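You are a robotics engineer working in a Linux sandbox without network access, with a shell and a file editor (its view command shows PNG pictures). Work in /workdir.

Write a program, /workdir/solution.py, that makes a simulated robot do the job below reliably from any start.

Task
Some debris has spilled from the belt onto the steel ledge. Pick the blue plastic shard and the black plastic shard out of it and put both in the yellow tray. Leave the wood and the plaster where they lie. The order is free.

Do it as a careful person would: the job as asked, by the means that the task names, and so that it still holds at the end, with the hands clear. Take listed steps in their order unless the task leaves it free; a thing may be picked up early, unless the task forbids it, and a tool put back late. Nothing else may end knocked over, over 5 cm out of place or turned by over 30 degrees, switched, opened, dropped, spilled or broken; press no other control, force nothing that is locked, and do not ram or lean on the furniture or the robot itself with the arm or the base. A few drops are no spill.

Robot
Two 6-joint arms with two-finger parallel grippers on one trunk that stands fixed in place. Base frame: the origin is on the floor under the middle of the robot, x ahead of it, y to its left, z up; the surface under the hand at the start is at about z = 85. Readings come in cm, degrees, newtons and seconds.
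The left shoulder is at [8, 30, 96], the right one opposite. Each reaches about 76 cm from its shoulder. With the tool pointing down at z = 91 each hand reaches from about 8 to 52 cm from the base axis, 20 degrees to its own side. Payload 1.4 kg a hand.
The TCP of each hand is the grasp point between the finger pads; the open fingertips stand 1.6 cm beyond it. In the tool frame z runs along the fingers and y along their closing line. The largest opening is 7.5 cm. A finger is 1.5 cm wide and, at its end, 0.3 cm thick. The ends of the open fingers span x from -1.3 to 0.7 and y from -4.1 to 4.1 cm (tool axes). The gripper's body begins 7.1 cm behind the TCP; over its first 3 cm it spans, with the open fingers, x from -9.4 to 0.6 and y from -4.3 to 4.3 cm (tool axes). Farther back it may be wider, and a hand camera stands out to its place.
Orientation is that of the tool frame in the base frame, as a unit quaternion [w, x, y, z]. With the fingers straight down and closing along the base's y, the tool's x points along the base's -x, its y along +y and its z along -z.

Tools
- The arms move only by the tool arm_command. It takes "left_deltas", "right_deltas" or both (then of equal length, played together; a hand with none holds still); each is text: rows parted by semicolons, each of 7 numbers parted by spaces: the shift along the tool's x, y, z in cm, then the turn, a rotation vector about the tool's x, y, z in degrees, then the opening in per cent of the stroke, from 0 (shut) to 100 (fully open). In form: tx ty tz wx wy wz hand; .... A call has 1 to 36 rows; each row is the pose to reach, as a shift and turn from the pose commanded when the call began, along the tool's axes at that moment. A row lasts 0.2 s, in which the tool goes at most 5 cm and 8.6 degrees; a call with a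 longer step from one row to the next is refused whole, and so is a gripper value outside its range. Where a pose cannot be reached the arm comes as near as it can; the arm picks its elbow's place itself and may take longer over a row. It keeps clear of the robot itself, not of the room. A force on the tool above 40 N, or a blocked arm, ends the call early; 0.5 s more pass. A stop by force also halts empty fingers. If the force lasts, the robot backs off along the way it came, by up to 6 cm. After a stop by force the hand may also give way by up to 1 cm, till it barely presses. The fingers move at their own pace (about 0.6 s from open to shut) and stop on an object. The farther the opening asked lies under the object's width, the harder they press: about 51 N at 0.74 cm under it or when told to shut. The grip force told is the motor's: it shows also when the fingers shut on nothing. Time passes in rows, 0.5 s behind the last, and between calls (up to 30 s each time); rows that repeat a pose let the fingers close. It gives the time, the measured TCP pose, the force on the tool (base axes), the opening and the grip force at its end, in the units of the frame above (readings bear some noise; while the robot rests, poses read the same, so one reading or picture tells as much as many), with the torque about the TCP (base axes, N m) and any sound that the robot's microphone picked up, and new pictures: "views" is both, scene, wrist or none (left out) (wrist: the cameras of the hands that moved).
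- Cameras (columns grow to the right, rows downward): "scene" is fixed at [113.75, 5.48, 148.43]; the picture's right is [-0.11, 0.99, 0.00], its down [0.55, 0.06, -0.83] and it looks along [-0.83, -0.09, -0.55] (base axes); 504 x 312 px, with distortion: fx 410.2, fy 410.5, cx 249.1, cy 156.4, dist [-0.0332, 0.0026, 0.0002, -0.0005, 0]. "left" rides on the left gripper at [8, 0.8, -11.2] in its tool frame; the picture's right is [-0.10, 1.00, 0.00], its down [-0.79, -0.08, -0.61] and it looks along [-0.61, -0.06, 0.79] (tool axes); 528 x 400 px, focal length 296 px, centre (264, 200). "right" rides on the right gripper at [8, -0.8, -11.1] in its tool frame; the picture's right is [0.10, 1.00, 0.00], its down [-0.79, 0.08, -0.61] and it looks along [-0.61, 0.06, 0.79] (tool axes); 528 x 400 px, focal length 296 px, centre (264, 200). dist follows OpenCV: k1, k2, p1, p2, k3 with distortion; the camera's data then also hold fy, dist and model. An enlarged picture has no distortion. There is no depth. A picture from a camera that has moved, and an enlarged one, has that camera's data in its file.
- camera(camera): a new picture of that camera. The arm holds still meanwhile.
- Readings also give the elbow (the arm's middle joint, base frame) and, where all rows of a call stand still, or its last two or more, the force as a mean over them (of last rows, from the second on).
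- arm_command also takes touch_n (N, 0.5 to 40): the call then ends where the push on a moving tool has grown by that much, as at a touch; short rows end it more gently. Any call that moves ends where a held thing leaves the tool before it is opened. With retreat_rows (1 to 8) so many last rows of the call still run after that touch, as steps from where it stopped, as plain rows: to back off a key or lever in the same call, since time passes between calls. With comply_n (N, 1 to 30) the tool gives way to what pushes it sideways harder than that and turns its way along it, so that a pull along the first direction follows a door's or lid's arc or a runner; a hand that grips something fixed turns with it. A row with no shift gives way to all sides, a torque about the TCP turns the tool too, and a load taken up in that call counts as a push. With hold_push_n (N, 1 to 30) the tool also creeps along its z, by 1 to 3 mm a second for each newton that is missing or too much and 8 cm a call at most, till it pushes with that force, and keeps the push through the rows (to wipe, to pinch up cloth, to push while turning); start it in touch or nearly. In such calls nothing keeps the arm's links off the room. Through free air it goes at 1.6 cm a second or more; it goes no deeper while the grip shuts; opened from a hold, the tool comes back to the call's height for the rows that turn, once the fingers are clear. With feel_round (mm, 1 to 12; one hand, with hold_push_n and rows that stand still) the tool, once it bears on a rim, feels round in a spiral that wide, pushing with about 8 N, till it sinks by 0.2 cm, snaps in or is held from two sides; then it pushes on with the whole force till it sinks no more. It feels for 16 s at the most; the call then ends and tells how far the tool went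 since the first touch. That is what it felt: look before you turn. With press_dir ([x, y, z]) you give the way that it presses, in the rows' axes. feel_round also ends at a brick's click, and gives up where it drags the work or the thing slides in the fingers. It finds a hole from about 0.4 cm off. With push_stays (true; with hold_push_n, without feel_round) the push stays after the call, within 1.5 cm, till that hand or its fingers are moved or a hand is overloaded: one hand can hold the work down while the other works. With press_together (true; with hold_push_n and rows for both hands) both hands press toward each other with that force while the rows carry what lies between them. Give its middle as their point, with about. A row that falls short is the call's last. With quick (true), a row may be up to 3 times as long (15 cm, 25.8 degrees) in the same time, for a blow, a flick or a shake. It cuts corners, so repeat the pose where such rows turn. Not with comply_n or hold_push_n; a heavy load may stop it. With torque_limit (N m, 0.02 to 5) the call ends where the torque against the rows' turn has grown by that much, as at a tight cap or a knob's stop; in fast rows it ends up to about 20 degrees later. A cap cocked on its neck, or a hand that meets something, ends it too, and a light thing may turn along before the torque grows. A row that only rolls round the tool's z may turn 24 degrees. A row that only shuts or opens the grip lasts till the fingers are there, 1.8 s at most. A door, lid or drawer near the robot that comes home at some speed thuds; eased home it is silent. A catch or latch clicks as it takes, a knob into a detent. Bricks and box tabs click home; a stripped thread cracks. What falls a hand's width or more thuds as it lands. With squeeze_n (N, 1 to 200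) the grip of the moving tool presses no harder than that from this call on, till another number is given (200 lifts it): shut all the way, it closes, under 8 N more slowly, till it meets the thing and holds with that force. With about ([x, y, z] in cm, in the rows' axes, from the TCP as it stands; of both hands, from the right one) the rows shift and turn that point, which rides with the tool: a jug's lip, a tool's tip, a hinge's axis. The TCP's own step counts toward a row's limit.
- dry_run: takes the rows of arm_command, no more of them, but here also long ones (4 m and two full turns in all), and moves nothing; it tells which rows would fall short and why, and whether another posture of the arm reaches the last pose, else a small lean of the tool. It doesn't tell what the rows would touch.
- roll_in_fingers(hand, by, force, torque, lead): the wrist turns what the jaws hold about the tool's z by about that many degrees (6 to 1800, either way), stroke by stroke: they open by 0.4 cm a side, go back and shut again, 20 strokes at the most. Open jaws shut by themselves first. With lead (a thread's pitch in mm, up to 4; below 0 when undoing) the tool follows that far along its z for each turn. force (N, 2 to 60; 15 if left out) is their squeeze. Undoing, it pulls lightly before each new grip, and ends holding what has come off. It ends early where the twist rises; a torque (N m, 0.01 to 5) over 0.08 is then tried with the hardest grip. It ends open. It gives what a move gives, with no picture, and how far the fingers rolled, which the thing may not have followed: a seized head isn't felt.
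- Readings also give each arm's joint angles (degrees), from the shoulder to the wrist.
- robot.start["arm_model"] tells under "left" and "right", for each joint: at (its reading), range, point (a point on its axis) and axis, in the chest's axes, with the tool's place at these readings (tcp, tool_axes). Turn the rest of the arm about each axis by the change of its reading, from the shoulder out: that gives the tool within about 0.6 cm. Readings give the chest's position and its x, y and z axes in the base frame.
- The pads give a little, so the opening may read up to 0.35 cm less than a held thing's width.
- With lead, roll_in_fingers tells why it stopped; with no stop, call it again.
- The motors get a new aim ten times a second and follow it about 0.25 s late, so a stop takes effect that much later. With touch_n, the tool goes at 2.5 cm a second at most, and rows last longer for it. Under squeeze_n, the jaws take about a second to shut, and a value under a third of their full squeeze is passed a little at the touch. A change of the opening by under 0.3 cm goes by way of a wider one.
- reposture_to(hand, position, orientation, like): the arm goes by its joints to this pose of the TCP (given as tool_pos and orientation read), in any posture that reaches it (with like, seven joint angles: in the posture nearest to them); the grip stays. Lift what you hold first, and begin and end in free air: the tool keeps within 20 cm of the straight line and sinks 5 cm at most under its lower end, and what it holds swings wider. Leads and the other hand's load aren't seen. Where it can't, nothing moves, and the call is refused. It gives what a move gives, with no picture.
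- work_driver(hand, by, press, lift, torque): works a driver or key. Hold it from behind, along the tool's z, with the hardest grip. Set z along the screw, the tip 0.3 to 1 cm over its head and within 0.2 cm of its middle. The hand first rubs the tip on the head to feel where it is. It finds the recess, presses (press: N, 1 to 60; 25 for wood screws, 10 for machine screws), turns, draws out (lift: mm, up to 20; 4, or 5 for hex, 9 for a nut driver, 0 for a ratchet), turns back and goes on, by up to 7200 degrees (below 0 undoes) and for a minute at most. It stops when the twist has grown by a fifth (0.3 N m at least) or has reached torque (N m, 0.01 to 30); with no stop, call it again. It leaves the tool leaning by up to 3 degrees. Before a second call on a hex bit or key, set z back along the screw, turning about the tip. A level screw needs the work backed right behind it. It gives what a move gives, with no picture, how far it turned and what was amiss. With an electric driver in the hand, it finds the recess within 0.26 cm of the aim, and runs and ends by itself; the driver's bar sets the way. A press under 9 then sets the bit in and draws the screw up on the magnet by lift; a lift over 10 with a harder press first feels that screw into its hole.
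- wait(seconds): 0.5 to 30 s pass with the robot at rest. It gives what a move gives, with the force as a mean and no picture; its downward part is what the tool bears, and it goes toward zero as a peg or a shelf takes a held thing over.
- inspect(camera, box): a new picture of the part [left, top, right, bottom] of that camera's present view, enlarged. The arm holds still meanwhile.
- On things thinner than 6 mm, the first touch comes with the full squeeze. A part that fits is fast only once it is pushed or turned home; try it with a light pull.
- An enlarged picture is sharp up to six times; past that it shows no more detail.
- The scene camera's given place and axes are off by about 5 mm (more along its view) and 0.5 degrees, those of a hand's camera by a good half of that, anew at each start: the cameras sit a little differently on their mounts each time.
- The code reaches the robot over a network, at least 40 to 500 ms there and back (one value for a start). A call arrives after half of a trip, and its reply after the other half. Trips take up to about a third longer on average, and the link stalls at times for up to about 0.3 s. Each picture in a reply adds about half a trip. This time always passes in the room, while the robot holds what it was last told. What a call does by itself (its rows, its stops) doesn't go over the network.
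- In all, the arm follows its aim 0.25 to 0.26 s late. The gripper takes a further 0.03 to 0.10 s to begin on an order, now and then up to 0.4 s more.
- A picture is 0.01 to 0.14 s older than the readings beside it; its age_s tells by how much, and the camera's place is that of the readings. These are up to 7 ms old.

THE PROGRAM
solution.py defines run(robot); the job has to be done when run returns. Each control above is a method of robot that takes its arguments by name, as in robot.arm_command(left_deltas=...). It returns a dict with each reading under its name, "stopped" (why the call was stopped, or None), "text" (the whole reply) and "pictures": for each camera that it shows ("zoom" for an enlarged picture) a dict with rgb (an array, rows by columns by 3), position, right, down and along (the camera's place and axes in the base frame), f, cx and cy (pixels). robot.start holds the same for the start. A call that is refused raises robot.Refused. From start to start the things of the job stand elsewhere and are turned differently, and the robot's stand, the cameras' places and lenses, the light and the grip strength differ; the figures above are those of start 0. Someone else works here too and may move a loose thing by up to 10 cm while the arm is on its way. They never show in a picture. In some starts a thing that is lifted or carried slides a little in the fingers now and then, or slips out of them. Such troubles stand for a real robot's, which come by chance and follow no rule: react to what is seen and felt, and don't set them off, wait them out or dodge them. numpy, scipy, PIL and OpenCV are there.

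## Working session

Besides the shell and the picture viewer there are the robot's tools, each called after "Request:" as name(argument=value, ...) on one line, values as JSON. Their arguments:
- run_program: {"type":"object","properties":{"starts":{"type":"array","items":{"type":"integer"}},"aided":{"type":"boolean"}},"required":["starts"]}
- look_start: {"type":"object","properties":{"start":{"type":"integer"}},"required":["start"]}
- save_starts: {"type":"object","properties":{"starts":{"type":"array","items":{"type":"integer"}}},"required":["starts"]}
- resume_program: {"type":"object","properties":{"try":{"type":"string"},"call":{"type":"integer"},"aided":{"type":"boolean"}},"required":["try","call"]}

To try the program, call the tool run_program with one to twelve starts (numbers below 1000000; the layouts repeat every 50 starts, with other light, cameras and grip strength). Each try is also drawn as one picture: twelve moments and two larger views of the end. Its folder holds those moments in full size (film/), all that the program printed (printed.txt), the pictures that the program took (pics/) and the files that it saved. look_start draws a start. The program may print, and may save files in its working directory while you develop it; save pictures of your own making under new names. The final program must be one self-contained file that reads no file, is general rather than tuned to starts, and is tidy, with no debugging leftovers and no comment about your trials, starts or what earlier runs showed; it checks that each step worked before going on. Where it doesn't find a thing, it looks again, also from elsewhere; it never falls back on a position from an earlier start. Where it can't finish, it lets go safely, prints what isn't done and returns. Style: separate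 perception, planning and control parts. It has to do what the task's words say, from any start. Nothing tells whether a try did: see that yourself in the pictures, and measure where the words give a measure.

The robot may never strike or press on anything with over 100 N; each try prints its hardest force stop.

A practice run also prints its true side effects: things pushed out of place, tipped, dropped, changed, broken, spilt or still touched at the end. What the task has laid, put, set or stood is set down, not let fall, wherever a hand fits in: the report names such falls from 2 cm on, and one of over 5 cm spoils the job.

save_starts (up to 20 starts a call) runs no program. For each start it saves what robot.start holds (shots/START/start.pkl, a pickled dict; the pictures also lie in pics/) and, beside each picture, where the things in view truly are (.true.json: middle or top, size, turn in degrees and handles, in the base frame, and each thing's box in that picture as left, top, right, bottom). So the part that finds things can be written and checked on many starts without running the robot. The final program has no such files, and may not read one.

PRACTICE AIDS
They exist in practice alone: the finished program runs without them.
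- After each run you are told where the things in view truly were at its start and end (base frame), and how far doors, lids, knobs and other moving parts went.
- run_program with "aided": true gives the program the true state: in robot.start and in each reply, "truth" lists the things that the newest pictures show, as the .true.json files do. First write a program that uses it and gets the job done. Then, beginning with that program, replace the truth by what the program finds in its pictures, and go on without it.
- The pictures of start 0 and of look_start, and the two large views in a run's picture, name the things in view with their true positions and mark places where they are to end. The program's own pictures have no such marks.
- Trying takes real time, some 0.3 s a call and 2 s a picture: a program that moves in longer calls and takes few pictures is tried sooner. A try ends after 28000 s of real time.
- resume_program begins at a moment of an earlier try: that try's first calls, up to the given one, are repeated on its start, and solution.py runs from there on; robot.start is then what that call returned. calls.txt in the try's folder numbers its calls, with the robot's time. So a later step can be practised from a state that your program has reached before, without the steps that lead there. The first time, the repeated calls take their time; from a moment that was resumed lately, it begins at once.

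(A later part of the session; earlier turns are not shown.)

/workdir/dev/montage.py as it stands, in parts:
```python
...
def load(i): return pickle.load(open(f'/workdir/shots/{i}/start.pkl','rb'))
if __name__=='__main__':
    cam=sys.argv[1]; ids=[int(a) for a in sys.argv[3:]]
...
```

View /workdir/dev/m1.png

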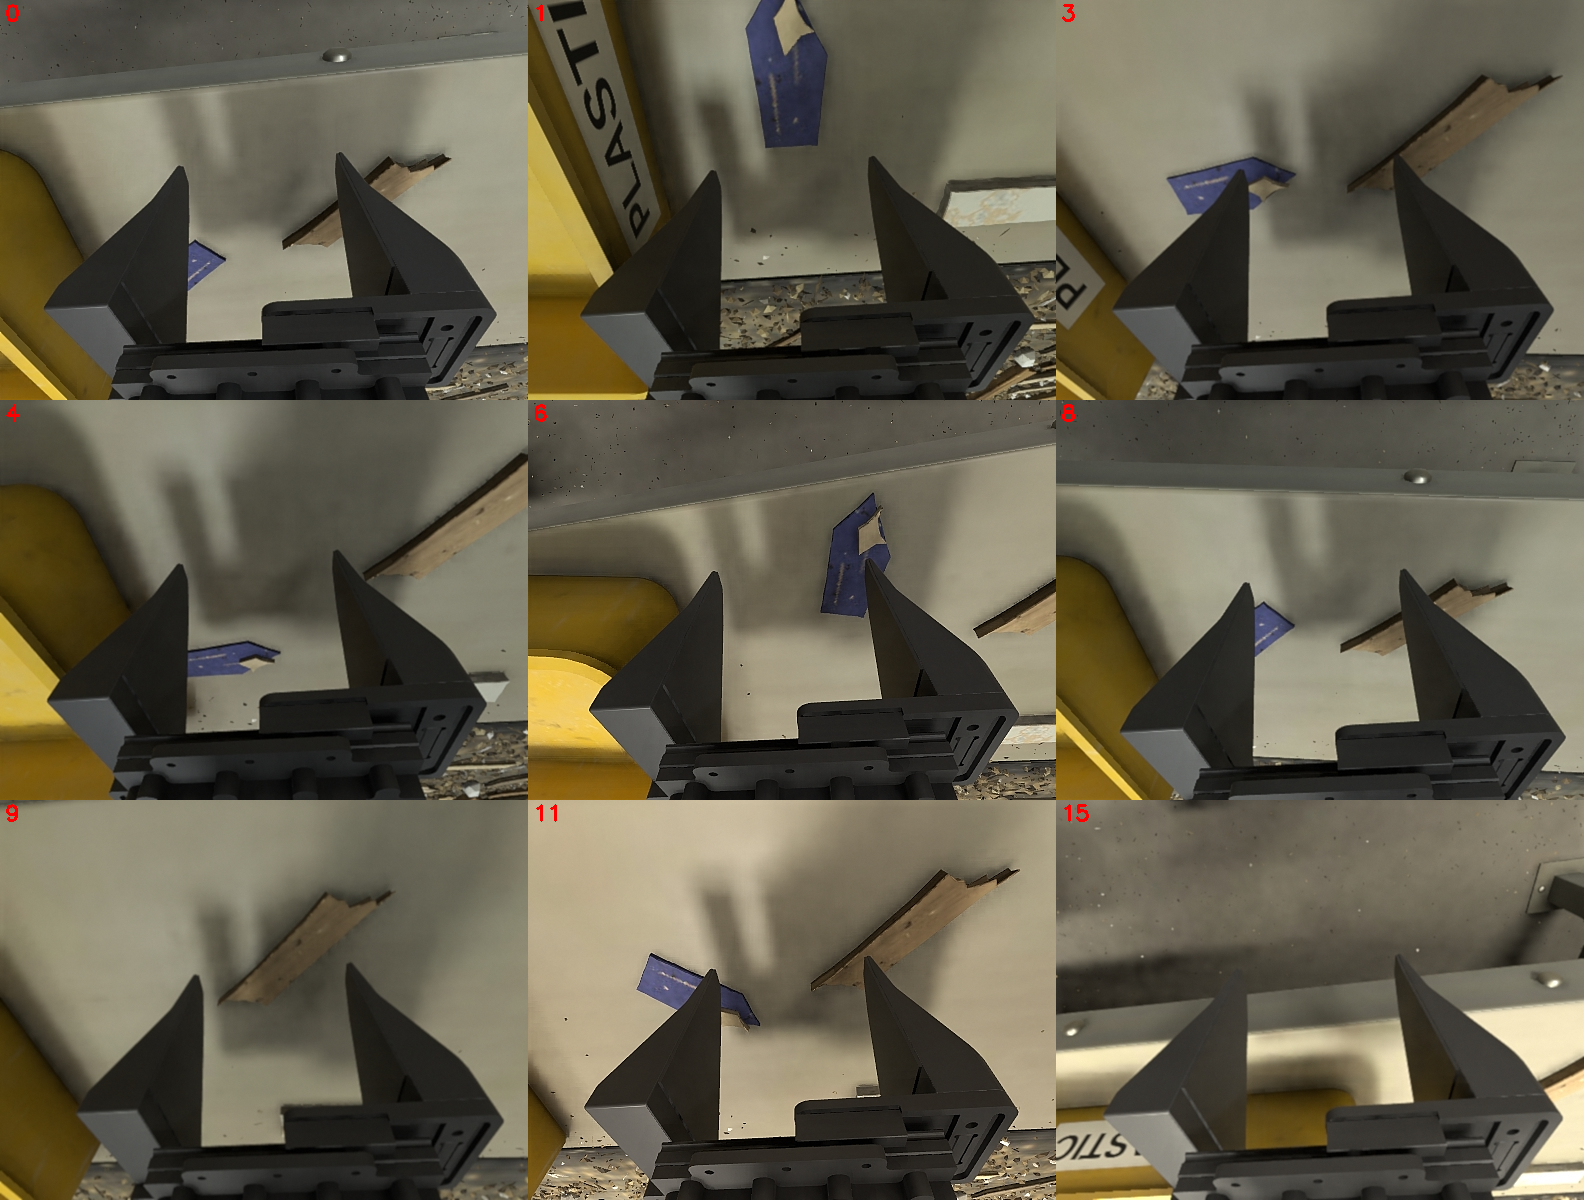

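```bash
cd /workdir; cat > dev/explib.py <<'E'
import numpy as np, pickle, time
from scipy.spatial.transform import Rotation as Rot
def q2R(q): return Rot.from_quat([q[1],q[2],q[3],q[0]]).as_matrix()
DOWN=np.diag([-1.,1,-1])
def Rz(a): return Rot.from_euler('z',a,degrees=True).as_matrix()
def Ry(a): return Rot.from_euler('y',a,degrees=True).as_matrix()
def Rx(a): return Rot.from_euler('x',a,degrees=True).as_matrix()
class X:
    def __init__(s,robot):
        s.r=robot; s.last=robot.start; s.log=[('start',robot.start)]
        s.cmd={h:s.pose(h) for h in('left','right')}; s.open={'left':100,'right':100}
    def pose(s,h): return np.array(s.last[h+'_tool_pos'],float), q2R(s.last[h+'_orientation'])
    def call(s,tag,name,**k):
        o=getattr(s.r,name)(**k); s.log.append((tag,o))
        if 'left_tool_pos' in o: s.last=o
        return o
    def move(s,h,p=None,R=None,op=None,step=2.5,hold=1,tag='',**k):
        p0,R0=s.cmd[h]
        p=p0 if p is None else np.array(p,float); R=R0 if R is None else R
        if op is not None: s.open[h]=op
        d=R0.T@(p-p0); w=Rot.from_matrix(R0.T@R).as_rotvec(degrees=True)
        n=int(max(1,np.ceil(np.linalg.norm(d)/step),np.ceil(np.linalg.norm(w)/6)))
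        rows=[np.r_[d*i/n,w*i/n,s.open[h]] for i in range(1,n+1)]
        rows+= [rows[-1]]*hold
        o=s.call(tag,'arm_command',**{h+'_deltas':';'.join(' '.join('%.3f'%v for v in r) for r in rows)},**k)
        s.cmd[h]=(p,R)
        pm,Rm=s.pose(h)
        print(tag,h,'cmd',p.round(2),'err',(pm-p).round(2),'rerr',Rot.from_matrix(Rm@R.T).as_rotvec(degrees=True).round(2),'F',o[h+'_force'],'w',o[h+'_width'],'stop',o['stopped'],'t',o['clock'])
        return o
    def save(s,n='log.pkl'): pickle.dump(s.log,open(n,'wb'))
E
cat dev/explib.py > solution.py; cat >> solution.py <<'E'
def run(robot):
    x=X(robot)
    print([k for k in robot.start])
    o=x.move('left',[40,30,102],DOWN,views='wrist',tag='up')
    print(o['text'])
    for i,(p,R) in enumerate([([40,30,110],DOWN@Ry(-20)),([45,30,100],DOWN),([45,35,100],DOWN),([45,30,100],DOWN),([50,30,100],DOWN),([50,30,95],DOWN),([50,30,91],DOWN),([50,34,91],DOWN),([50,30,91],DOWN),
          ([48,33,100],Rz(45)@DOWN),([48,33,100],Rz(90)@DOWN),([48,33,100],DOWN),([48,33,100],Rz(-60)@DOWN),([55,33,100],Ry(-25)@DOWN),([50,31,92],DOWN)]):
        x.move('left',p,R,views='wrist',tag='v%d'%i)
    o=x.call('zoom','inspect',camera='left',box=[176,0,396,166]); print(o['text']); print({k:v for k,v in o['pictures']['zoom'].items() if k!='rgb'},o['pictures']['zoom']['rgb'].shape)
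    x.move('left',[46,38,92],DOWN,op=50,hold=3,views='wrist',tag='half')
    x.move('left',[46,38,92],DOWN,op=0,hold=3,views='wrist',tag='shut')
    for z in [89,88,87.5,87.2,87,86.8,86.6,86.4,86.2,86,85.7,85.4,85,85.4,85.7,86,86.4,86.8,87.2,87.6,88,89]:
        x.move('left',[46,38,z],hold=2,tag='z')
    o=x.move('left',[46,38,85],step=0.2,hold=0,touch_n=3,tag='touch',views='wrist'); print(o['text'])
    o=x.call('w','wait',seconds=1); print(o['text'])
    o=x.call('up','arm_command',left_deltas='0 0 -1 0 0 0 0;0 0 -2 0 0 0 0;0 0 -3 0 0 0 0'); print(o['text'])
    o=x.call('dry','dry_run',left_deltas='-30 0 0 0 0 0 0'); print(o)
    x.save()
E
```

```text
(no output)
```

Request:
run_program(starts=[1], aided=true)

```text
start 1: the program ran to its end; ended at 76 s after 45 calls; force stops 0; side effects: none; picture: runs/003_start1/film.png
truly, at the start (base frame, cm): plastic shard middle [45.3, 30.6, 85.1], turned -178.0 degrees; plastic tray middle [44.0, 11.7, 88.7], turned 173.0 degrees; plastic shard middle [45.7, -26.7, 85.4], turned -47.0 degrees; chipboard chip middle [40.0, -25.8, 85.4], turned -90.0 degrees; pine splinter middle [43.3, 30.9, 85.5], turned 175.0 degrees; plywood chip middle [54.0, -28.9, 85.6], turned -90.0 degrees; small plasterboard piece middle [54.0, 44.0, 85.4], turned -90.0 degrees; pine stick middle [39.0, 41.0, 85.4], turned -50.0 degrees; pine splinter middle [70.7, 27.8, 85.3], turned -48.0 degrees; pine splinter middle [71.2, 33.8, 85.2], turned -66.0 degrees; pine splinter middle [75.4, 38.0, 85.2], turned -38.0 degrees; pine splinter middle [69.9, 50.7, 85.2], turned -90.0 degrees; weathered splinter middle [72.0, -34.3, 86.5], turned -117.0 degrees; weathered splinter middle [82.2, 34.2, 85.3], turned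 -42.0 degrees; plastic trim piece middle [83.2, 28.8, 86.8], turned -30.0 degrees; pine lath middle [83.8, 26.6, 85.6], turned -28.0 degrees
truly, at the end (base frame, cm): plastic shard middle [45.3, 30.6, 85.1], turned -178.0 degrees; plastic tray middle [44.0, 11.7, 88.7], turned 173.0 degrees; plastic shard middle [45.7, -26.7, 85.4], turned -47.0 degrees; chipboard chip middle [40.0, -25.8, 85.4], turned -90.0 degrees; pine stick middle [38.5, 41.1, 85.4], turned -54.0 degrees; pine splinter middle [43.3, 30.9, 85.5], turned 175.0 degrees; plywood chip middle [54.0, -28.9, 85.6], turned -90.0 degrees; small plasterboard piece middle [54.0, 44.0, 85.4], turned -90.0 degrees; pine splinter middle [69.9, 50.7, 85.2], turned -90.0 degrees; weathered splinter middle [72.0, -34.3, 86.5], turned -117.0 degrees; pine splinter middle [75.4, 38.0, 85.2], turned -38.0 degrees; pine splinter middle [70.8, 20.0, 85.3], turned -34.0 degrees; chipboard chip middle [69.8, -48.8, 86.8], turned -130.0 degrees; chipboard piece middle [74.7, -33.3, 85.6], turned -66.0 degrees; weathered offcut middle [73.9, -16.8, 85.7], turned -136.0 degrees; pine splinter middle [75.8, -35.5, 86.5], turned -127.0 degrees
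the shoulder); short by 20.2 cm and 0.0 degrees; no clear posture reaches the last pose from here)', 'left hand would fall short': 'row 1 (row 1: joint 4 at its end (1 is at the shoulder); short by 20.2 cm and 0.0 degrees; no clear posture reaches the last pose from here)', 'truth': [{'name': 'plastic shard', 'centre': [45.3, 30.6, 85.1], 'size': [7.9, 3.5, 0.3], 'yaw': -178.0, 'tilt': 0, 'foot_top_z': [85.0, 85.3]}, {'name': 'plastic tray', 'centre': [44.0, 11.7, 88.7], 'size': [33.0, 24.0, 7.5], 'yaw': 173.0, 'tilt': 0, 'foot_top_z': [85.0, 92.5]}, {'name': 'plastic shard', 'centre': [45.7, -26.7, 85.4], 'size': [4.5, 1.8, 0.9], 'yaw': -47.0, 'tilt': 0, 'foot_top_z': [85.0, 85.9]}, {'name': 'chipboard chip', 'centre': [40.0, -25.8, 85.4], 'size': [3.9, 2.0, 0.9], 'yaw': -90.0, 'tilt': 0, 'foot_top_z': [85.0, 85.9]}, {'name': 'pine stick', 'centre': [38.5, 41.1, 85.4], 'size': [11.3, 2.6, 0.9], 'yaw': -54.0, 'tilt': 0, 'foot_top_z': [85.0, 85.9]}, {'name': 'pine splinter', 'centre': [43.3, 30.9, 85.5], 'size': [2.7, 1.7, 0.4], 'yaw': 175.0, 'tilt': 0, 'foot_top_z': [85.3, 85.7]}, {'name': 'plywood chip', 'centre': [54.0, -28.9, 85.6], 'size': [7.5, 1.4, 1.2], 'yaw': -90.0, 'tilt': 0, 'foot_top_z': [85.0, 86.2]}, {'name': 'small plasterboard piece', 'centre': [54.0, 44.0, 85.4], 'size': [9.1, 3.0, 0.9], 'yaw': -90.0, 'tilt': 0, 'foot_top_z': [85.0, 85.9]}, {'name': 'pine splinter', 'centre': [71.2, 33.8, 85.2], 'size': [2.6, 1.7, 0.4], 'yaw': -66.0, 'tilt': 0, 'foot_top_z': [85.0, 85.4]}, {'name': 'pine splinter', 'centre': [69.9, 50.7, 85.2], 'size': [11.6, 1.0, 0.5], 'yaw': -90.0, 'tilt': 0, 'foot_top_z': [85.0, 85.5]}, {'name': 'weathered splinter', 'centre': [72.0, -34.3, 86.5], 'size': [8.6, 0.7, 0.6], 'yaw': -117.0, 'tilt': 0, 'foot_top_z': [86.2, 86.8]}, {'name':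 'pine splinter', 'centre': [75.4, 38.0, 85.2], 'size': [12.4, 1.2, 0.5], 'yaw': -38.0, 'tilt': 0, 'foot_top_z': [85.0, 85.5]}, {'name': 'pine splinter', 'centre': [70.8, 20.0, 85.3], 'size': [9.3, 1.0, 0.6], 'yaw': -34.0, 'tilt': 0, 'foot_top_z': [85.0, 85.6]}, {'name': 'chipboard chip', 'centre': [69.8, -48.8, 86.8], 'size': [3.8, 1.5, 0.6], 'yaw': -130.0, 'tilt': 0, 'foot_top_z': [86.5, 87.1]}, {'name': 'chipboard piece', 'centre': [74.7, -33.3, 85.6], 'size': [12.9, 11.3, 1.2], 'yaw': -66.0, 'tilt': 0, 'foot_top_z': [85.0, 86.2]}, {'name': 'weathered offcut', 'centre': [73.9, -16.8, 85.7], 'size': [18.9, 12.6, 1.5], 'yaw': -136.0, 'tilt': 0, 'foot_top_z': [85.0, 86.5]}], 'pictures': {}}
```

```bash
cd /workdir; ls runs/003_start1 runs/003_start1/pics | head -30; cut -c1-330 runs/003_start1/printed.txt | grep -v "^right_\|^chest" | head -130
```

```text
runs/003_start1:
calls.txt
film
film.png
log.pkl
pics
printed.txt
solution.py

runs/003_start1/pics:
000_left.json
000_left.png
000_right.json
000_right.png
000_scene.json
000_scene.png
001_left.json
001_left.png
002_left.json
002_left.png
003_left.json
003_left.png
005_left.json
005_left.png
006_left.json
006_left.png
007_left.json
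007_left.png
008_left.json
008_left.png
['stopped', 'text', 'clock', 'left_tool_pos', 'left_orientation', 'left_force', 'left_torque', 'left_width', 'left_gripper_force', 'left_joint angles', 'left_elbow', 'right_tool_pos', 'right_orientation', 'right_force', 'right_torque', 'right_width', 'right_gripper_force', 'right_joint angles', 'right_elbow', 'chest position', '
up left cmd [ 40.  30. 102.] err [ 1.59  0.16 -2.23] rerr [0.23 0.   0.  ] F [5.1, 0.0, 1.7] w 7.5 stop None t 2.1
clock: 2.1
left_tool_pos: [41.59, 30.16, 99.77]
left_orientation: [0.0, 0.0, 1.0, 0.002]
left_force: [5.1, 0.0, 1.7]
left_torque: [0.04, -0.03, 0.02]
left_width: 7.5
left_gripper_force: 0.1
left_joint angles: [-0.2, 30.1, 0.0, 62.2, 87.6, 90.2, -0.2]
left_elbow: [21.18, 30.38, 118.9]
left hand out of reach, approached as far as the arm can: row 7 (row 7: joint 4 at its end (1 is at the shoulder); short by 2.2 cm and 0.0 degrees)
left joints allow a turn about the tool's z of: [120.0, -120.0]
v0 left cmd [ 40.  30. 110.] err [ 1.55  0.12 -2.24] rerr [0.23 0.55 0.04] F [2.9, -1.0, 2.4] w 7.5 stop None t 4.1
v1 left cmd [ 45.  30. 100.] err [ 0.28 -0.09  0.02] rerr [ 0.11 -4.47 -0.11] F [-3.4, 0.2, -0.2] w 7.5 stop None t 6.0
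v2 left cmd [ 45.  35. 100.] err [ 0.04 -0.05  0.04] rerr [ 0.34 -4.47  0.11] F [-3.7, -1.2, -2.4] w 7.5 stop None t 7.6
v3 left cmd [ 45.  30. 100.] err [ 0.22 -0.05 -0.17] rerr [-0.11 -4.13 -0.34] F [3.0, -0.3, 2.0] w 7.5 stop None t 9.2
v4 left cmd [ 50.  30. 100.] err [-4.53 -0.05  0.04] rerr [-0.11 -4.59 -0.34] F [-6.7, -0.4, -2.3] w 7.5 stop None t 10.3
v5 left cmd [50. 30. 95.] err [-3.99  0.01 -0.5 ] rerr [ 0.   -4.01 -0.34] F [5.2, 0.7, 1.2] w 7.5 stop None t 11.9
v6 left cmd [50. 30. 91.] err [-3.78 -0.04 -0.27] rerr [ 0.   -4.7  -0.34] F [1.3, 0.8, 1.1] w 7.5 stop None t 13.4
v7 left cmd [50. 34. 91.] err [-3.82  0.03 -0.22] rerr [ 0.34 -4.81  0.  ] F [-5.2, 0.8, -0.8] w 7.5 stop None t 15.0
v8 left cmd [50. 30. 91.] err [-3.64  0.06 -0.23] rerr [ 0.   -4.81 -0.46] F [-4.6, 0.5, -0.6] w 7.5 stop None t 16.6
v9 left cmd [ 48.  33. 100.] err [-4.62 -0.18 -1.09] rerr [ 0.11 -3.55 -0.44] F [0.2, 0.1, -1.5] w 7.5 stop None t 19.3
v10 left cmd [ 48.  33. 100.] err [-4.45  0.1  -0.73] rerr [-0.   -3.89 -0.57] F [3.9, 1.2, 1.4] w 7.5 stop None t 22.1
v11 left cmd [ 48.  33. 100.] err [-4.54  0.15 -0.28] rerr [-0.11 -4.47  0.69] F [0.4, 1.4, 0.5] w 7.5 stop None t 26.2
v12 left cmd [ 48.  33. 100.] err [-4.36  0.23 -0.85] rerr [-0.09 -4.05  0.61] F [4.0, 1.5, 0.6] w 7.5 stop None t 29.4
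v13 left cmd [ 55.  33. 100.] err [-4.53 -0.2  -0.42] rerr [-0.1  -3.82 -0.61] F [4.3, 0.4, 0.4] w 7.5 stop None t 32.7
v14 left cmd [50. 31. 92.] err [-3.99 -0.05 -0.24] rerr [ 0.   -4.81 -0.11] F [-5.9, 0.4, 0.1] w 7.5 stop None t 34.9
2.40 times; it has an f, cx and cy of its own
{'position': array([ 37.14,  31.65, 102.17]), 'right': array([0.0995, 0.995 , 0.0088]), 'down': array([ 0.732 , -0.0792,  0.6766]), 'along': array([ 0.6739, -0.061 , -0.7363]), 'f': 711.1, 'cx': 211.2, 'cy': 480.0, 'age_s': 0.027} (400, 528, 3)
half left cmd [46. 38. 92.] err [-3.78  0.01 -1.02] rerr [ 0.   -3.67  0.23] F [5.2, 0.1, 0.3] w 3.82 stop None t 37.7
shut left cmd [46. 38. 92.] err [-3.82  0.   -1.06] rerr [ 0.11 -3.55  0.23] F [5.0, 1.1, 0.3] w 0.0 stop None t 39.7
z left cmd [46. 38. 89.] err [-3.41  0.13 -0.02] rerr [ 0.46 -5.04  0.23] F [0.7, -0.7, 2.2] w 0.0 stop None t 41.4
z left cmd [46. 38. 88.] err [-3.38  0.15 -0.11] rerr [ 0.34 -4.93  0.23] F [0.9, -0.5, 0.5] w 0.0 stop None t 42.8
z left cmd [46.  38.  87.5] err [-3.35  0.18 -0.12] rerr [ 0.34 -5.04  0.23] F [0.9, -1.2, 1.1] w 0.0 stop None t 44.2
z left cmd [46.  38.  87.2] err [-3.36  0.14 -0.09] rerr [ 0.34 -5.04  0.23] F [-0.6, -0.8, 1.6] w 0.0 stop None t 45.6
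z left cmd [46. 38. 87.] err [-3.38  0.12 -0.18] rerr [ 0.34 -4.93  0.23] F [-0.9, -0.7, 2.0] w 0.0 stop None t 47.0
z left cmd [46.  38.  86.8] err [-3.33  0.12 -0.2 ] rerr [ 0.34 -4.93  0.23] F [-0.4, -0.1, 1.7] w 0.0 stop None t 48.4
z left cmd [46.  38.  86.6] err [-3.33  0.11 -0.03] rerr [ 0.34 -4.93  0.23] F [-0.6, 1.1, 1.9] w 0.0 stop None t 49.9
z left cmd [46.  38.  86.4] err [-3.33  0.12  0.17] rerr [ 0.34 -4.93  0.23] F [-0.5, -0.7, 3.0] w 0.0 stop None t 51.3
z left cmd [46.  38.  86.2] err [-3.33  0.12  0.36] rerr [ 0.34 -4.93  0.23] F [-0.1, -0.1, 3.6] w 0.0 stop None t 52.7
z left cmd [46. 38. 86.] err [-3.33  0.13  0.55] rerr [ 0.34 -4.93  0.23] F [1.7, 0.4, 5.8] w 0.0 stop None t 54.1
z left cmd [46.  38.  85.7] err [-3.32  0.12  0.86] rerr [ 0.34 -4.93  0.23] F [1.8, 1.1, 7.1] w 0.0 stop None t 55.5
z left cmd [46.  38.  85.4] err [-3.31  0.1   1.14] rerr [ 0.34 -4.93  0.11] F [0.2, -0.1, 8.3] w 0.0 stop None t 56.9
z left cmd [46. 38. 85.] err [-3.31  0.11  1.53] rerr [ 0.34 -4.93  0.23] F [1.7, 0.3, 10.0] w 0.0 stop None t 58.3
z left cmd [46.  38.  85.4] err [-3.32  0.13  1.15] rerr [ 0.34 -4.93  0.23] F [1.9, 0.4, 7.4] w 0.0 stop None t 59.7
z left cmd [46.  38.  85.7] err [-3.32  0.12  0.86] rerr [ 0.34 -4.93  0.23] F [2.3, -1.1, 7.4] w 0.0 stop None t 61.1
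z left cmd [46. 38. 86.] err [-3.31  0.09  0.57] rerr [ 0.34 -4.93  0.11] F [2.1, 1.1, 6.1] w 0.0 stop None t 62.5
z left cmd [46.  38.  86.4] err [-3.32  0.11  0.19] rerr [ 0.34 -4.93  0.23] F [0.0, -0.2, 4.0] w 0.0 stop None t 63.9
z left cmd [46.  38.  86.8] err [-3.32  0.1  -0.2 ] rerr [ 0.34 -4.93  0.23] F [-2.6, -0.2, 0.3] w 0.0 stop None t 65.3
z left cmd [46.  38.  87.2] err [-3.42  0.08 -0.58] rerr [ 0.34 -4.7   0.11] F [-0.8, -0.4, -0.1] w 0.0 stop None t 66.7
z left cmd [46.  38.  87.6] err [-3.68  0.02 -0.85] rerr [ 0.11 -4.01  0.23] F [-1.0, -0.7, -1.8] w 0.0 stop None t 68.1
z left cmd [46. 38. 88.] err [-3.75  0.01 -1.04] rerr [ 0.11 -3.78  0.23] F [0.2, 0.8, -1.7] w 0.0 stop None t 69.5
z left cmd [46. 38. 89.] err [-4.03  0.03 -1.21] rerr [ 0.   -3.32  0.34] F [0.4, 0.0, -1.4] w 0.0 stop None t 70.9
touch left cmd [46. 38. 85.] err [-3.94 -0.02  2.83] rerr [ 0.   -3.44  0.23] F [-0.2, 0.3, -0.5] w 0.0 stop stopped in row 2 (left hand): the force on the tool changed by as much as was asked; the commanded pose now lies on the row's line, as far along as the tool got t 72.1
clock: 72.1
left_tool_pos: [42.06, 37.98, 87.83]
left_orientation: [0.03, -0.002, 1.0, 0.0]
left_force: [-0.2, 0.3, -0.5]
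left_torque: [0.01, 0.0, 0.03]
left_width: 0.0
left_gripper_force: 39.0
left_joint angles: [-11.4, 30.7, 0.0, 88.3, 57.7, 89.4, -11.2]
left_elbow: [21.23, 33.12, 118.86]
left joints allow a turn about the tool's z of: [110.0, -130.0]
stopped in row 2 (left hand): the force on the tool changed by as much as was asked; the commanded pose now lies on the row's line, as far along as the tool got
clock: 74.0
left_tool_pos: [42.06, 37.99, 87.83]
left_orientation: [0.03, -0.002, 1.0, 0.0]
left_force: [0.8, 0.1, 0.0]
left_mean force: [0.5, 0.13, 0.22]
left_torque: [-0.02, 0.0, 0.0]
left_width: 0.0
left_gripper_force: 38.9
left_joint angles: [-11.4, 30.7, 0.0, 88.3, 57.7, 89.4, -11.2]
left_elbow: [21.23, 33.12, 118.86]
clock: 75.4
left_tool_pos: [41.58, 37.96, 90.12]
left_orientation: [0.02, -0.003, 1.0, -0.002]
left_force: [-2.9, -1.6, -1.9]
left_torque: [0.03, -0.06, 0.06]
left_width: 0.0
left_gripper_force: 39.1
left_joint angles: [-11.5, 29.6, 0.0, 84.8, 63.4, 89.4, -11.3]
left_elbow: [20.68, 32.87, 118.84]
left joints allow a turn about the tool's z of: [110.0, -130.0]
{'stopped': None, 'text': 'left hand would fall short: row 1 (row 1: joint 4 at its end (1 is at the shoulder); short by 20.2 cm and 0.0 degrees; no clear posture reaches the last pose from here)', 'left hand would fall short': 'row 1 (row 1: joint 4 at its end (1 is at the shoulder); short by 20.2 cm and 0.0 degrees; no clear p
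```

```bash
cd /workdir; cat > dev/logm.py <<'E'
import pickle,sys,numpy as np,cv2
def montage(ims,out,cols=3,scale=1):
    h=max(i.shape[0] for i in ims);w=max(i.shape[1] for i in ims)
    ims=[cv2.copyMakeBorder(i,0,h-i.shape[0],0,w-i.shape[1],0) for i in ims]
    while len(ims)%cols: ims.append(ims[0]*0)
    m=np.vstack([np.hstack(ims[k:k+cols]) for k in range(0,len(ims),cols)])
    if scale!=1: m=cv2.resize(m,None,fx=scale,fy=scale,interpolation=cv2.INTER_AREA)
    cv2.imwrite(out,m)
if __name__=='__main__':
    log=pickle.load(open(sys.argv[1],'rb')); tags=sys.argv[2:]
    ims=[]
    for t,o in log:
        if t in tags or not tags:
            for c,p in o.get('pictures',{}).items():
                im=p['rgb'][:,:,::-1].copy(); cv2.putText(im,t,(5,20),0,0.7,(0,0,255),2); ims.append(im)
    montage(ims,'/workdir/dev/m1.png')
E
python3 dev/logm.py runs/003_start1/log.pkl v0 v1 v6 v10 v12 v13 zoom half touch
```

```text
(no output)
```

View /workdir/dev/m1.png

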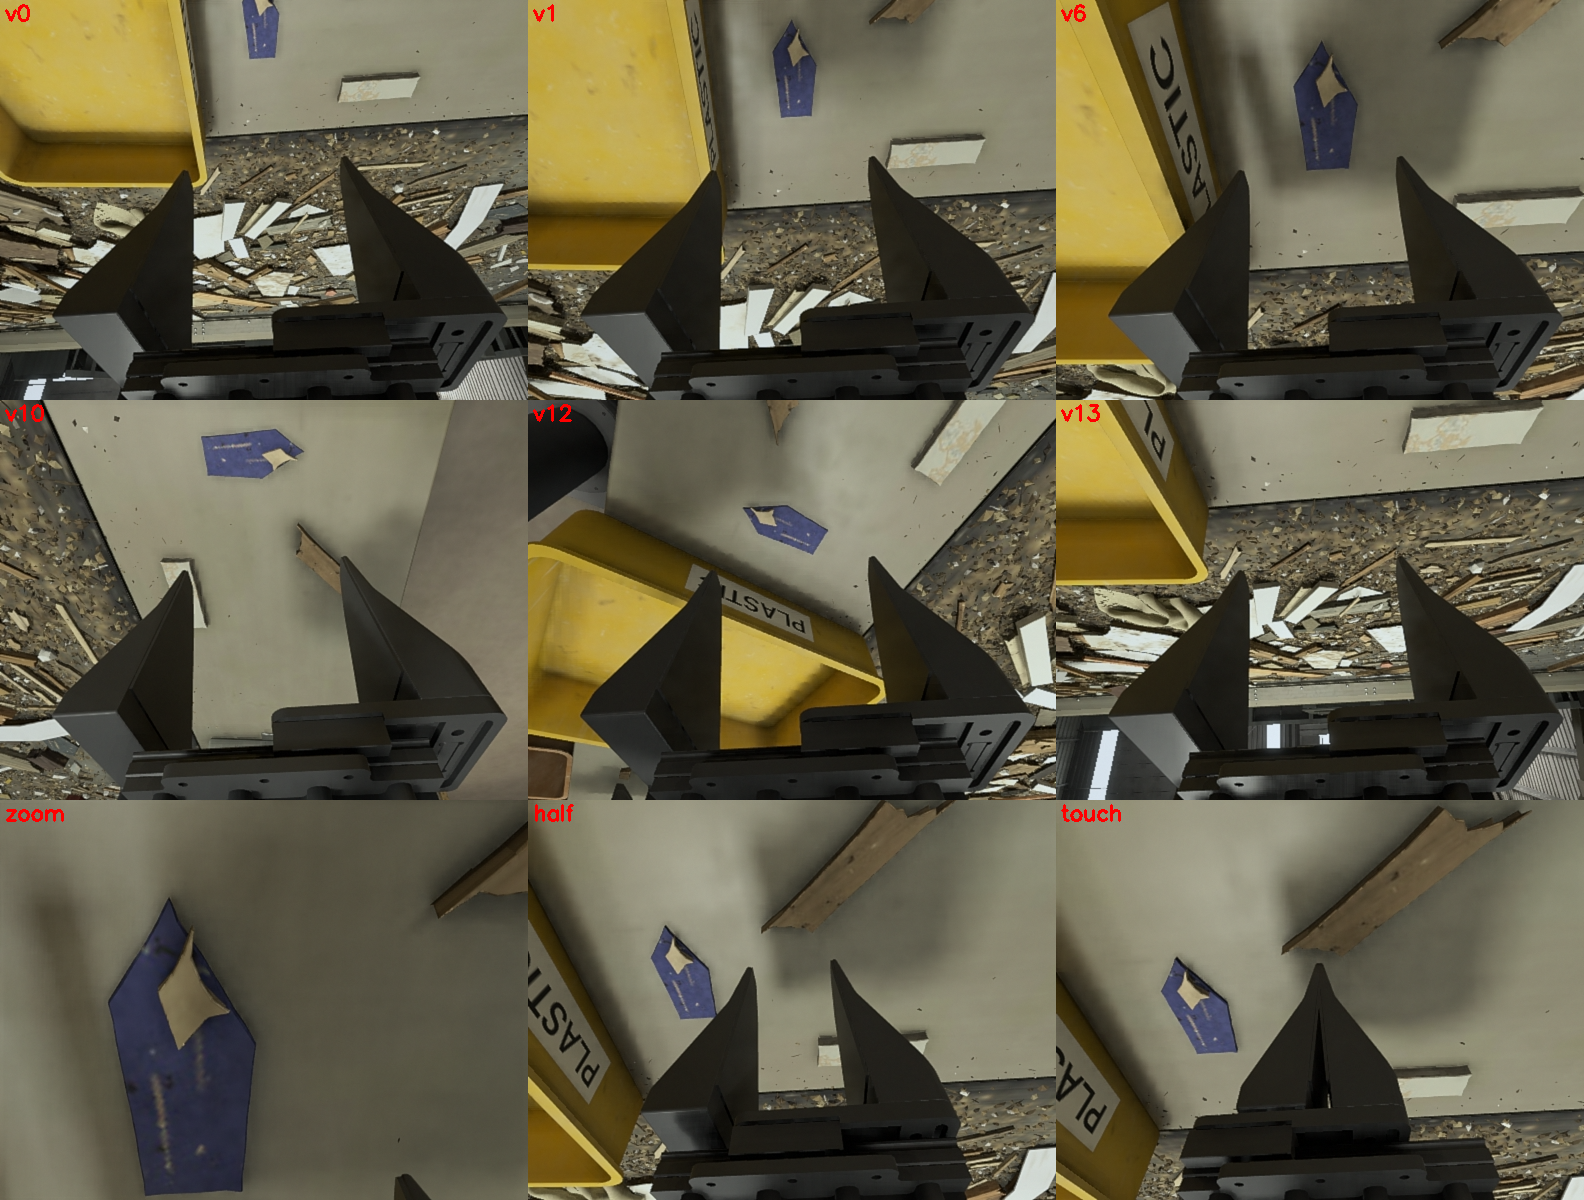

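```bash
cd /workdir; cat > dev/a1.py <<'E'
import pickle,sys,numpy as np,cv2
from scipy.spatial.transform import Rotation as Rot
from scipy.optimize import least_squares
log=pickle.load(open('runs/003_start1/log.pkl','rb'))
V=[]
for t,o in log:
    for c,p in o.get('pictures',{}).items():
        if c in('left','zoom'): V.append((t,o,p))
def Rc(p): return np.array([p['right'],p['down'],p['along']]).T
def back(p,uv,z):
    d=np.c_[(uv[:,0]-p['cx'])/p['f'],(uv[:,1]-p['cy'])/p['f'],np.ones(len(uv))]@Rc(p).T
    return p['position']+d*((z-p['position'][2])/d[:,2])[:,None]
for t,o,p in V:
    im=p['rgb'].astype(float); b=(im[...,2]-(im[...,0]+im[...,1])/2)/(im.sum(2)/3+10)>0.15
    n,l,st,ce=cv2.connectedComponentsWithStats(b.astype(np.uint8))
    if n<2: continue
    k=1+st[1:,4].argmax()
    if st[k,4]<200 or st[k,1]==0: continue
    pts=np.argwhere(l==k)[:,::-1]; h=cv2.convexHull(pts.astype(np.float32))[:,0]
    P=back(p,h,85.3)[:,:2].astype(np.float32); r=cv2.minAreaRect(P)
    print(t,o['left_tool_pos'],o['left_joint angles'],np.round(r[0],2),np.round(r[1],2),round(r[2],1))
print([t for t in log[5][1]['truth']][:2])
E
python3 dev/a1.py
```

```text
up [41.59, 30.16, 99.77] [-0.2, 30.1, 0.0, 62.2, 87.6, 90.2, -0.2] [45.13 30.  ] [3.25 7.39] 87.4
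v1 [45.28, 29.91, 100.02] [0.1, 36.0, 0.0, 51.6, 87.8, 90.1, 0.1] [45.27 30.21] [3.19 7.48] 89.6
v2 [45.04, 34.95, 100.04] [-6.6, 36.2, 0.0, 51.3, 88.0, 89.8, -6.4] [45.16 30.29] [7.51 3.3 ] 0.3
v3 [45.22, 29.95, 99.83] [0.0, 36.2, 0.0, 51.8, 87.8, 89.8, -0.3] [45.27 30.26] [3.2  7.45] 89.4
v4 [45.47, 29.95, 100.04] [0.0, 36.7, 0.0, 50.6, 88.1, 89.8, -0.2] [45.24 30.25] [3.23 7.44] 88.7
v5 [46.01, 30.01, 94.5] [0.0, 36.1, 0.0, 64.4, 75.5, 90.0, -0.2] [45.31 30.37] [3.29 7.49] 88.7
v6 [46.22, 29.96, 90.73] [0.1, 36.0, 0.0, 72.9, 66.4, 90.0, -0.2] [45.33 30.43] [7.58 3.31] 0.1
v7 [46.18, 34.03, 90.78] [-5.2, 36.2, 0.0, 72.5, 66.5, 90.0, -5.1] [45.21 30.52] [7.59 3.34] 0.1
v8 [46.36, 30.06, 90.77] [0.0, 36.3, 0.0, 72.4, 66.5, 90.0, -0.4] [45.33 30.44] [3.31 7.56] 89.5
v9 [43.38, 32.82, 98.91] [-8.5, 28.4, 0.0, 66.5, 81.6, 89.6, 36.2] [45.17 30.22] [3.29 7.53] 88.5
v10 [43.55, 33.1, 99.27] [-11.6, 21.4, 0.0, 76.3, 78.5, 89.2, 77.8] [45.17 30.1 ] [3.29 7.57] 89.4
v11 [43.46, 33.15, 99.72] [-4.6, 30.5, 0.0, 61.2, 83.8, 89.5, -3.9] [45.16 30.18] [3.29 7.47] 89.5
v12 [43.64, 33.23, 99.15] [0.8, 25.2, 0.0, 70.8, 80.0, 90.0, -58.6] [45.25 30.21] [3.32 7.47] 89.2
v14 [46.01, 30.95, 91.76] [-1.3, 35.2, 0.0, 72.0, 68.0, 89.9, -1.4] [45.25 30.37] [3.34 7.51] 89.1Traceback (most recent call last):
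  File "/workdir/dev/a1.py", line 21, in <module>
    print(t,o['left_tool_pos'],o['left_joint angles'],np.round(r[0],2),np.round(r[1],2),round(r[2],1))
            ~^^^^^^^^^^^^^^^^^
KeyError: 'left_tool_pos'
```

```bash
cd /workdir; cat > dev/ba.py <<'E'
import pickle,sys,numpy as np,cv2
from scipy.spatial.transform import Rotation as Rot
from scipy.optimize import least_squares
from scipy.sparse import lil_matrix
np.set_printoptions(suppress=True,linewidth=200)
def Rc(p):
    M=np.array([p['right'],p['down'],p['along']]).T; u,_,v=np.linalg.svd(M); return u@v
def q2R(q): return Rot.from_quat([q[1],q[2],q[3],q[0]]).as_matrix()
def views(log,h): return [(t,o,o['pictures'][h]) for t,o in log if h in o.get('pictures',{}) and h+'_tool_pos' in o]
def feats(V):
    sift=cv2.SIFT_create(3000,contrastThreshold=0.015)
    F=[]
    for t,o,p in V:
        g=cv2.cvtColor(p['rgb'],cv2.COLOR_RGB2GRAY); g=cv2.resize(g,None,fx=2,fy=2,interpolation=cv2.INTER_CUBIC)
        m=np.full(g.shape,255,np.uint8); m[580:]=0
        k,d=sift.detectAndCompute(g,m); F.append(((np.array([a.pt for a in k])+0.5)/2-0.125,d))
    return F
def rays(p,uv): return np.c_[(uv[:,0]-p['cx'])/p['f'],(uv[:,1]-p['cy'])/p['f'],np.ones(len(uv))]
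def tracks(V,F):
    bf=cv2.BFMatcher(); par={}
    def find(a):
        while par.setdefault(a,a)!=a: a=par[a]
        return a
    for i in range(len(V)):
        for j in range(i+1,len(V)):
            ms=[a for a,b in bf.knnMatch(F[i][1],F[j][1],k=2) if a.distance<0.75*b.distance]
            if len(ms)<5: continue
            a=np.array([m.queryIdx for m in ms]); b=np.array([m.trainIdx for m in ms])
            P=[]
            for (t,o,p),uv in((V[i],F[i][0][a]),(V[j],F[j][0][b])):
                d=rays(p,uv)@Rc(p).T; P.append(p['position']+d*((85.3-p['position'][2])/d[:,2])[:,None])
            ok=(np.linalg.norm(P[0]-P[1],axis=1)<2.5)&(np.linalg.norm(F[i][0][a]-F[j][0][b],axis=1)>2)&(P[0][:,0]<95)&(P[0][:,0]>30)
            for x,y in zip(a[ok],b[ok]): par[find((i,x))]=find((j,y))
    G={}
    for k in par: G.setdefault(find(k),[]).append(k)
    return [g for g in G.values() if len(g)>=3 and len({i for i,_ in g})==len(g)]
if __name__=='__main__':
    log=pickle.load(open(sys.argv[1],'rb')); h=sys.argv[2]
    V=views(log,h); F=feats(V); T=tracks(V,F); print(len(V),len(T))
    vi=np.array([i for g in T for i,_ in g]); ti=np.array([n for n,g in enumerate(T) for _ in g]); uv=np.array([F[i][0][k] for g in T for i,k in g])
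    C0=np.array([p['position'] for _,_,p in V]); R0=np.array([Rc(p) for _,_,p in V]); TCP=np.array([o[h+'_tool_pos'] for _,o,_ in V])
    ry=rays(V[0][2],uv); d=np.einsum('nij,nj->ni',R0[vi],ry); P=C0[vi]+d*((85.3-C0[vi,2])/d[:,2])[:,None]
    X0=np.array([P[ti==n].mean(0) for n in range(len(T))]); nv=len(V)
    def poses(x):
        e=x[:6*nv].reshape(nv,6); dR=Rot.from_rotvec(e[:,:3],degrees=True).as_matrix()
        return dR@R0, TCP+np.einsum('nij,nj->ni',dR,C0-TCP)+e[:,3:],e
    def res(x):
        R,C,e=poses(x); X=x[6*nv:].reshape(-1,3)
        c=np.einsum('nji,nj->ni',R[vi],X[ti]-C[vi])
        return np.r_[((c[:,:2]/c[:,2:]-ry[:,:2])*296.3).ravel(),(e*[.1,.1,.1,1,1,1]).ravel()]
    x=np.r_[np.zeros(6*nv),X0.ravel()]
    S=lil_matrix((2*len(vi)+6*nv,len(x)),dtype=int)
    for n in range(len(vi)):
        S[2*n:2*n+2,6*vi[n]:6*vi[n]+6]=1; S[2*n:2*n+2,6*nv+3*ti[n]:6*nv+3*ti[n]+3]=1
    for k in range(6*nv): S[2*len(vi)+k,k]=1
    r=least_squares(res,x,jac_sparsity=S,loss='soft_l1',f_scale=0.3,x_scale='jac',max_nfev=150)
    R,C,e=poses(r.x); rr=np.linalg.norm(r.fun[:2*len(vi)].reshape(-1,2),axis=1); X=r.x[6*nv:].reshape(-1,3)
    for i in range(nv): print(V[i][0],(vi==i).sum(),e[i].round(2),np.median(rr[vi==i]).round(2) if (vi==i).any() else 0)
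    w=np.ones(len(X),bool)
    for th in(2,1,.5,.3,.2,.15,.1):
        c=np.linalg.lstsq(np.c_[X[w,:2]-[45,30],np.ones(w.sum())],X[w,2],rcond=None)[0]; dz=X[:,2]-np.c_[X[:,:2]-[45,30],np.ones(len(X))]@c; w=(dz<th)&(dz>-2*th)
    print('plane',np.degrees(c[:2]),c[2],w.sum())
E
time python3 dev/ba.py runs/003_start1/log.pkl left
```

```text
20 1545
start 141 [ 0.36 -0.25  0.13 -0.01 -0.35 -0.08] 0.21
up 453 [ 0.37 -0.41  0.16  0.09  0.08 -0.06] 0.17
v0 367 [-0.36 -0.25  0.31  0.03  0.12 -0.02] 0.16
v1 752 [ 0.19 -0.34  0.21 -0.01 -0.03 -0.05] 0.16
v2 602 [ 0.27 -0.24  0.07  0.12 -0.14 -0.09] 0.16
v3 769 [ 0.16 -0.33  0.14 -0.01 -0.07 -0.07] 0.16
v4 757 [ 0.14 -0.34  0.21 -0.02 -0.07 -0.04] 0.17
v5 512 [ 0.2  -0.23  0.16 -0.02 -0.18 -0.05] 0.18
v6 279 [ 0.17 -0.27  0.23 -0.03 -0.17 -0.02] 0.19
v7 250 [ 0.24 -0.26  0.05  0.09 -0.31 -0.05] 0.24
v8 305 [ 0.2  -0.29  0.18 -0.03 -0.19  0.  ] 0.19
v9 345 [ 0.2  -0.1  -0.09  0.15 -0.03 -0.06] 0.19
v10 154 [ 0.09 -0.19 -0.03  0.16  0.15 -0.08] 0.19
v11 596 [ 0.2  -0.27  0.24  0.08  0.   -0.06] 0.17
v12 228 [ 0.08 -0.45  0.27 -0.06  0.02 -0.07] 0.19
v13 384 [-0.67 -0.09  0.05  0.   -0.44 -0.03] 0.15
v14 365 [ 0.19 -0.3   0.24 -0.01 -0.15 -0.01] 0.21
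half 113 [ 0.08 -0.38 -0.09  0.21 -0.18 -0.17] 0.39
shut 116 [ 0.43  0.09  0.03  0.23 -0.23 -0.08] 0.35
touch 71 [ 1.19  2.09 -0.77  0.5  -0.23  0.19] 1.46
plane [-0.5387607  -0.40913473] 85.27527503590025 665
real	0m39.588s
user	1m7.955s
sys	0m1.409s
```

```bash
cd /workdir; cat > dev/kin.py <<'E'
import numpy as np
from scipy.spatial.transform import Rotation as Rot
UP=np.array([0.,0,1])
def unit(v): return v/np.linalg.norm(v,axis=-1,keepdims=True)
def turn(vec): return Rot.from_rotvec(vec,degrees=True).as_matrix()
def tool_axes(yaw,pitch,bank=0):
    return turn([0,0,yaw])@turn([0,-pitch,0])@turn([bank,0,0])@np.diag([-1.,1,-1])
class Chain:
    def __init__(self,start,hand):
        m=start['arm_model'][hand]; chest=np.array(start['chest axes'],float).T; o=np.array(start['chest position'],float)
        lim=np.array(m['range'],float); self.live=lim[:,1]>lim[:,0]
        self.low,self.high=lim[self.live].T
        self.home=np.array(m['at'],float)[self.live]
        self.points=o+np.array(m['point'],float)[self.live]@chest.T
        self.axes=unit(np.array(m['axis'],float)[self.live]@chest.T)
        self.tcp=o+chest@m['tcp']; self.frame=Rot.from_matrix(chest@np.array(m['tool_axes']).T).as_matrix()
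    def forward(self,q):
        q=np.atleast_2d(q); R=np.tile(np.eye(3),(len(q),1,1)); t=np.zeros((len(q),3)); P=[];A=[]
        for k,(pt,ax) in enumerate(zip(self.points,self.axes)):
            P.append(t+R@pt); A.append(R@ax)
            R=R@turn(np.outer(q[:,k]-self.home[k],ax)); t=P[-1]-R@pt
        return t+R@self.tcp,R@self.frame,np.stack(P,1),np.stack(A,1)
    def inverse(self,p,R):
        p=np.atleast_2d(p); R=np.broadcast_to(R,(len(p),3,3))
        q=np.tile([0,40,70,50,90,0.],(len(p),1))
        for _ in range(30):
            tp,tR,P,A=self.forward(q)
            e=np.c_[p-tp,20*Rot.from_matrix(R@tR.transpose(0,2,1)).as_rotvec()]
            J=np.concatenate([np.cross(A,tp[:,None]-P),20*A],2)
            d=np.degrees(np.linalg.solve(J@J.transpose(0,2,1)+0.5*np.eye(6),J@e[...,None])[...,0])
            d*=np.minimum(1,25/(np.abs(d).max(1,keepdims=True)+1e-9))
            q=np.clip(q+d,self.low,self.high)
        room=np.minimum(q-self.low,self.high-q); room[:,2]/=4
        return q,np.where(np.linalg.norm(e,axis=1)<0.05,room.min(1),-1)
E
cat > dev/a2.py <<'E'
import sys; sys.path.insert(0,'dev')
from kin import *; import pickle,time
np.set_printoptions(suppress=True,linewidth=200)
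log=pickle.load(open('runs/003_start1/log.pkl','rb')); s=log[0][1]; c=Chain(s,'left')
for t,o in log[1:17:3]:
    p,R,_,_=c.forward(np.array(o['left_joint angles'])[c.live]); print(t,(p[0]-o['left_tool_pos']).round(2))
pit=np.arange(-50,51,10)
for z in(86.6,89.5):
  print('z',z,'max x reach at y=30; cols pitch',pit)
  for yaw in range(0,136,15):
    row=[]
    for pi in pit:
        xs=np.arange(35,80,.5); q,m=c.inverse(np.c_[xs,xs*0+30,xs*0+z-1.6+1.6*np.cos(np.radians(pi))],tool_axes(yaw,pi)); ok=xs[m>2.5]
        row.append('%5.1f'%ok.max() if len(ok) else '  -  ')
    print('%4d'%yaw,*row)
print('max z')
for pi in(0,10,20,30,40):
    row=[]
    for x in(20,25,30,35,40,45,50):
        zs=np.arange(88,150,1.); q,m=c.inverse(np.c_[zs*0+x,zs*0+30,zs],tool_axes(0,pi)); ok=zs[m>2.5]; row.append(ok.max() if len(ok) else 0)
    print(pi,*row)
E
python3 dev/a2.py
```

```text
up [0.01 0.04 0.05]
v2 [-0.02  0.01  0.03]
v5 [ 0.01  0.01 -0.01]
v8 [ 0.02 -0.02  0.03]
v11 [-0.02  0.02 -0.  ]
v14 [-0.    0.04 -0.01]
z 86.6 max x reach at y=30; cols pitch [-50 -40 -30 -20 -10   0  10  20  30  40  50]
   0   -     -    35.0  41.0  47.0  52.5  57.0  61.5  66.0  70.0  74.5
  15   -     -    35.5  41.5  47.5  52.5  57.0  61.5  65.5  70.0  73.5
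  30   -     -    37.0  43.0  48.0  53.0  57.0  61.0  64.5  68.5  72.0
  45   -     -    40.0  45.0  49.5  53.5  57.0  60.0  63.5  66.5  69.5
  60   -    39.5  44.0  48.0  51.5  54.5  57.0  59.5  61.5  63.5  65.5
  75  41.5  46.0  49.5  52.0  54.0  55.5  57.0  58.0  59.0  60.0  60.5
  90  51.0  53.0  54.5  55.5  56.5  56.5  56.5  56.5  56.0  55.0  53.0
 105  61.0  61.0  60.5  60.0  59.0  58.0  56.5  54.5  52.0   -     -  
 120  67.0  66.5  64.5  63.0  61.0  56.0   -     -     -     -     -  
 135  37.5  37.0  35.0   -     -     -     -     -     -     -     -  
z 89.5 max x reach at y=30; cols pitch [-50 -40 -30 -20 -10   0  10  20  30  40  50]
   0   -     -     -    38.5  45.0  51.0  56.0  60.5  65.0  69.5  73.5
  15   -     -     -    39.0  45.0  51.0  56.0  60.5  64.5  69.0  73.0
  30   -     -     -    40.5  46.0  51.5  56.0  60.0  64.0  67.5  71.5
  45   -     -    37.0  42.5  47.5  52.0  56.0  59.0  62.5  65.5  68.5
  60   -    36.5  41.5  46.0  50.0  53.0  56.0  58.0  60.5  62.5  65.0
  75  39.0  44.0  47.5  50.0  52.5  54.0  55.5  57.0  58.0  59.0  59.5
  90  50.0  52.0  53.5  54.5  55.0  55.0  55.0  55.0  54.0  53.0  50.5
 105  60.5  59.5  59.5  58.0  57.5  56.5  54.5  52.5  49.5   -     -  
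 120  66.5  66.0  64.0  62.5  60.0  56.0   -     -     -     -     -  
 135  37.5  37.0  35.0   -     -     -     -     -     -     -     -  
max z
0 101.0 102.0 102.0 101.0 99.0 96.0 91.0
10 103.0 105.0 106.0 106.0 104.0 102.0 98.0
20 106.0 109.0 110.0 110.0 109.0 108.0 105.0
30 110.0 113.0 114.0 115.0 115.0 113.0 111.0
40 114.0 117.0 119.0 120.0 120.0 118.0 116.0
```

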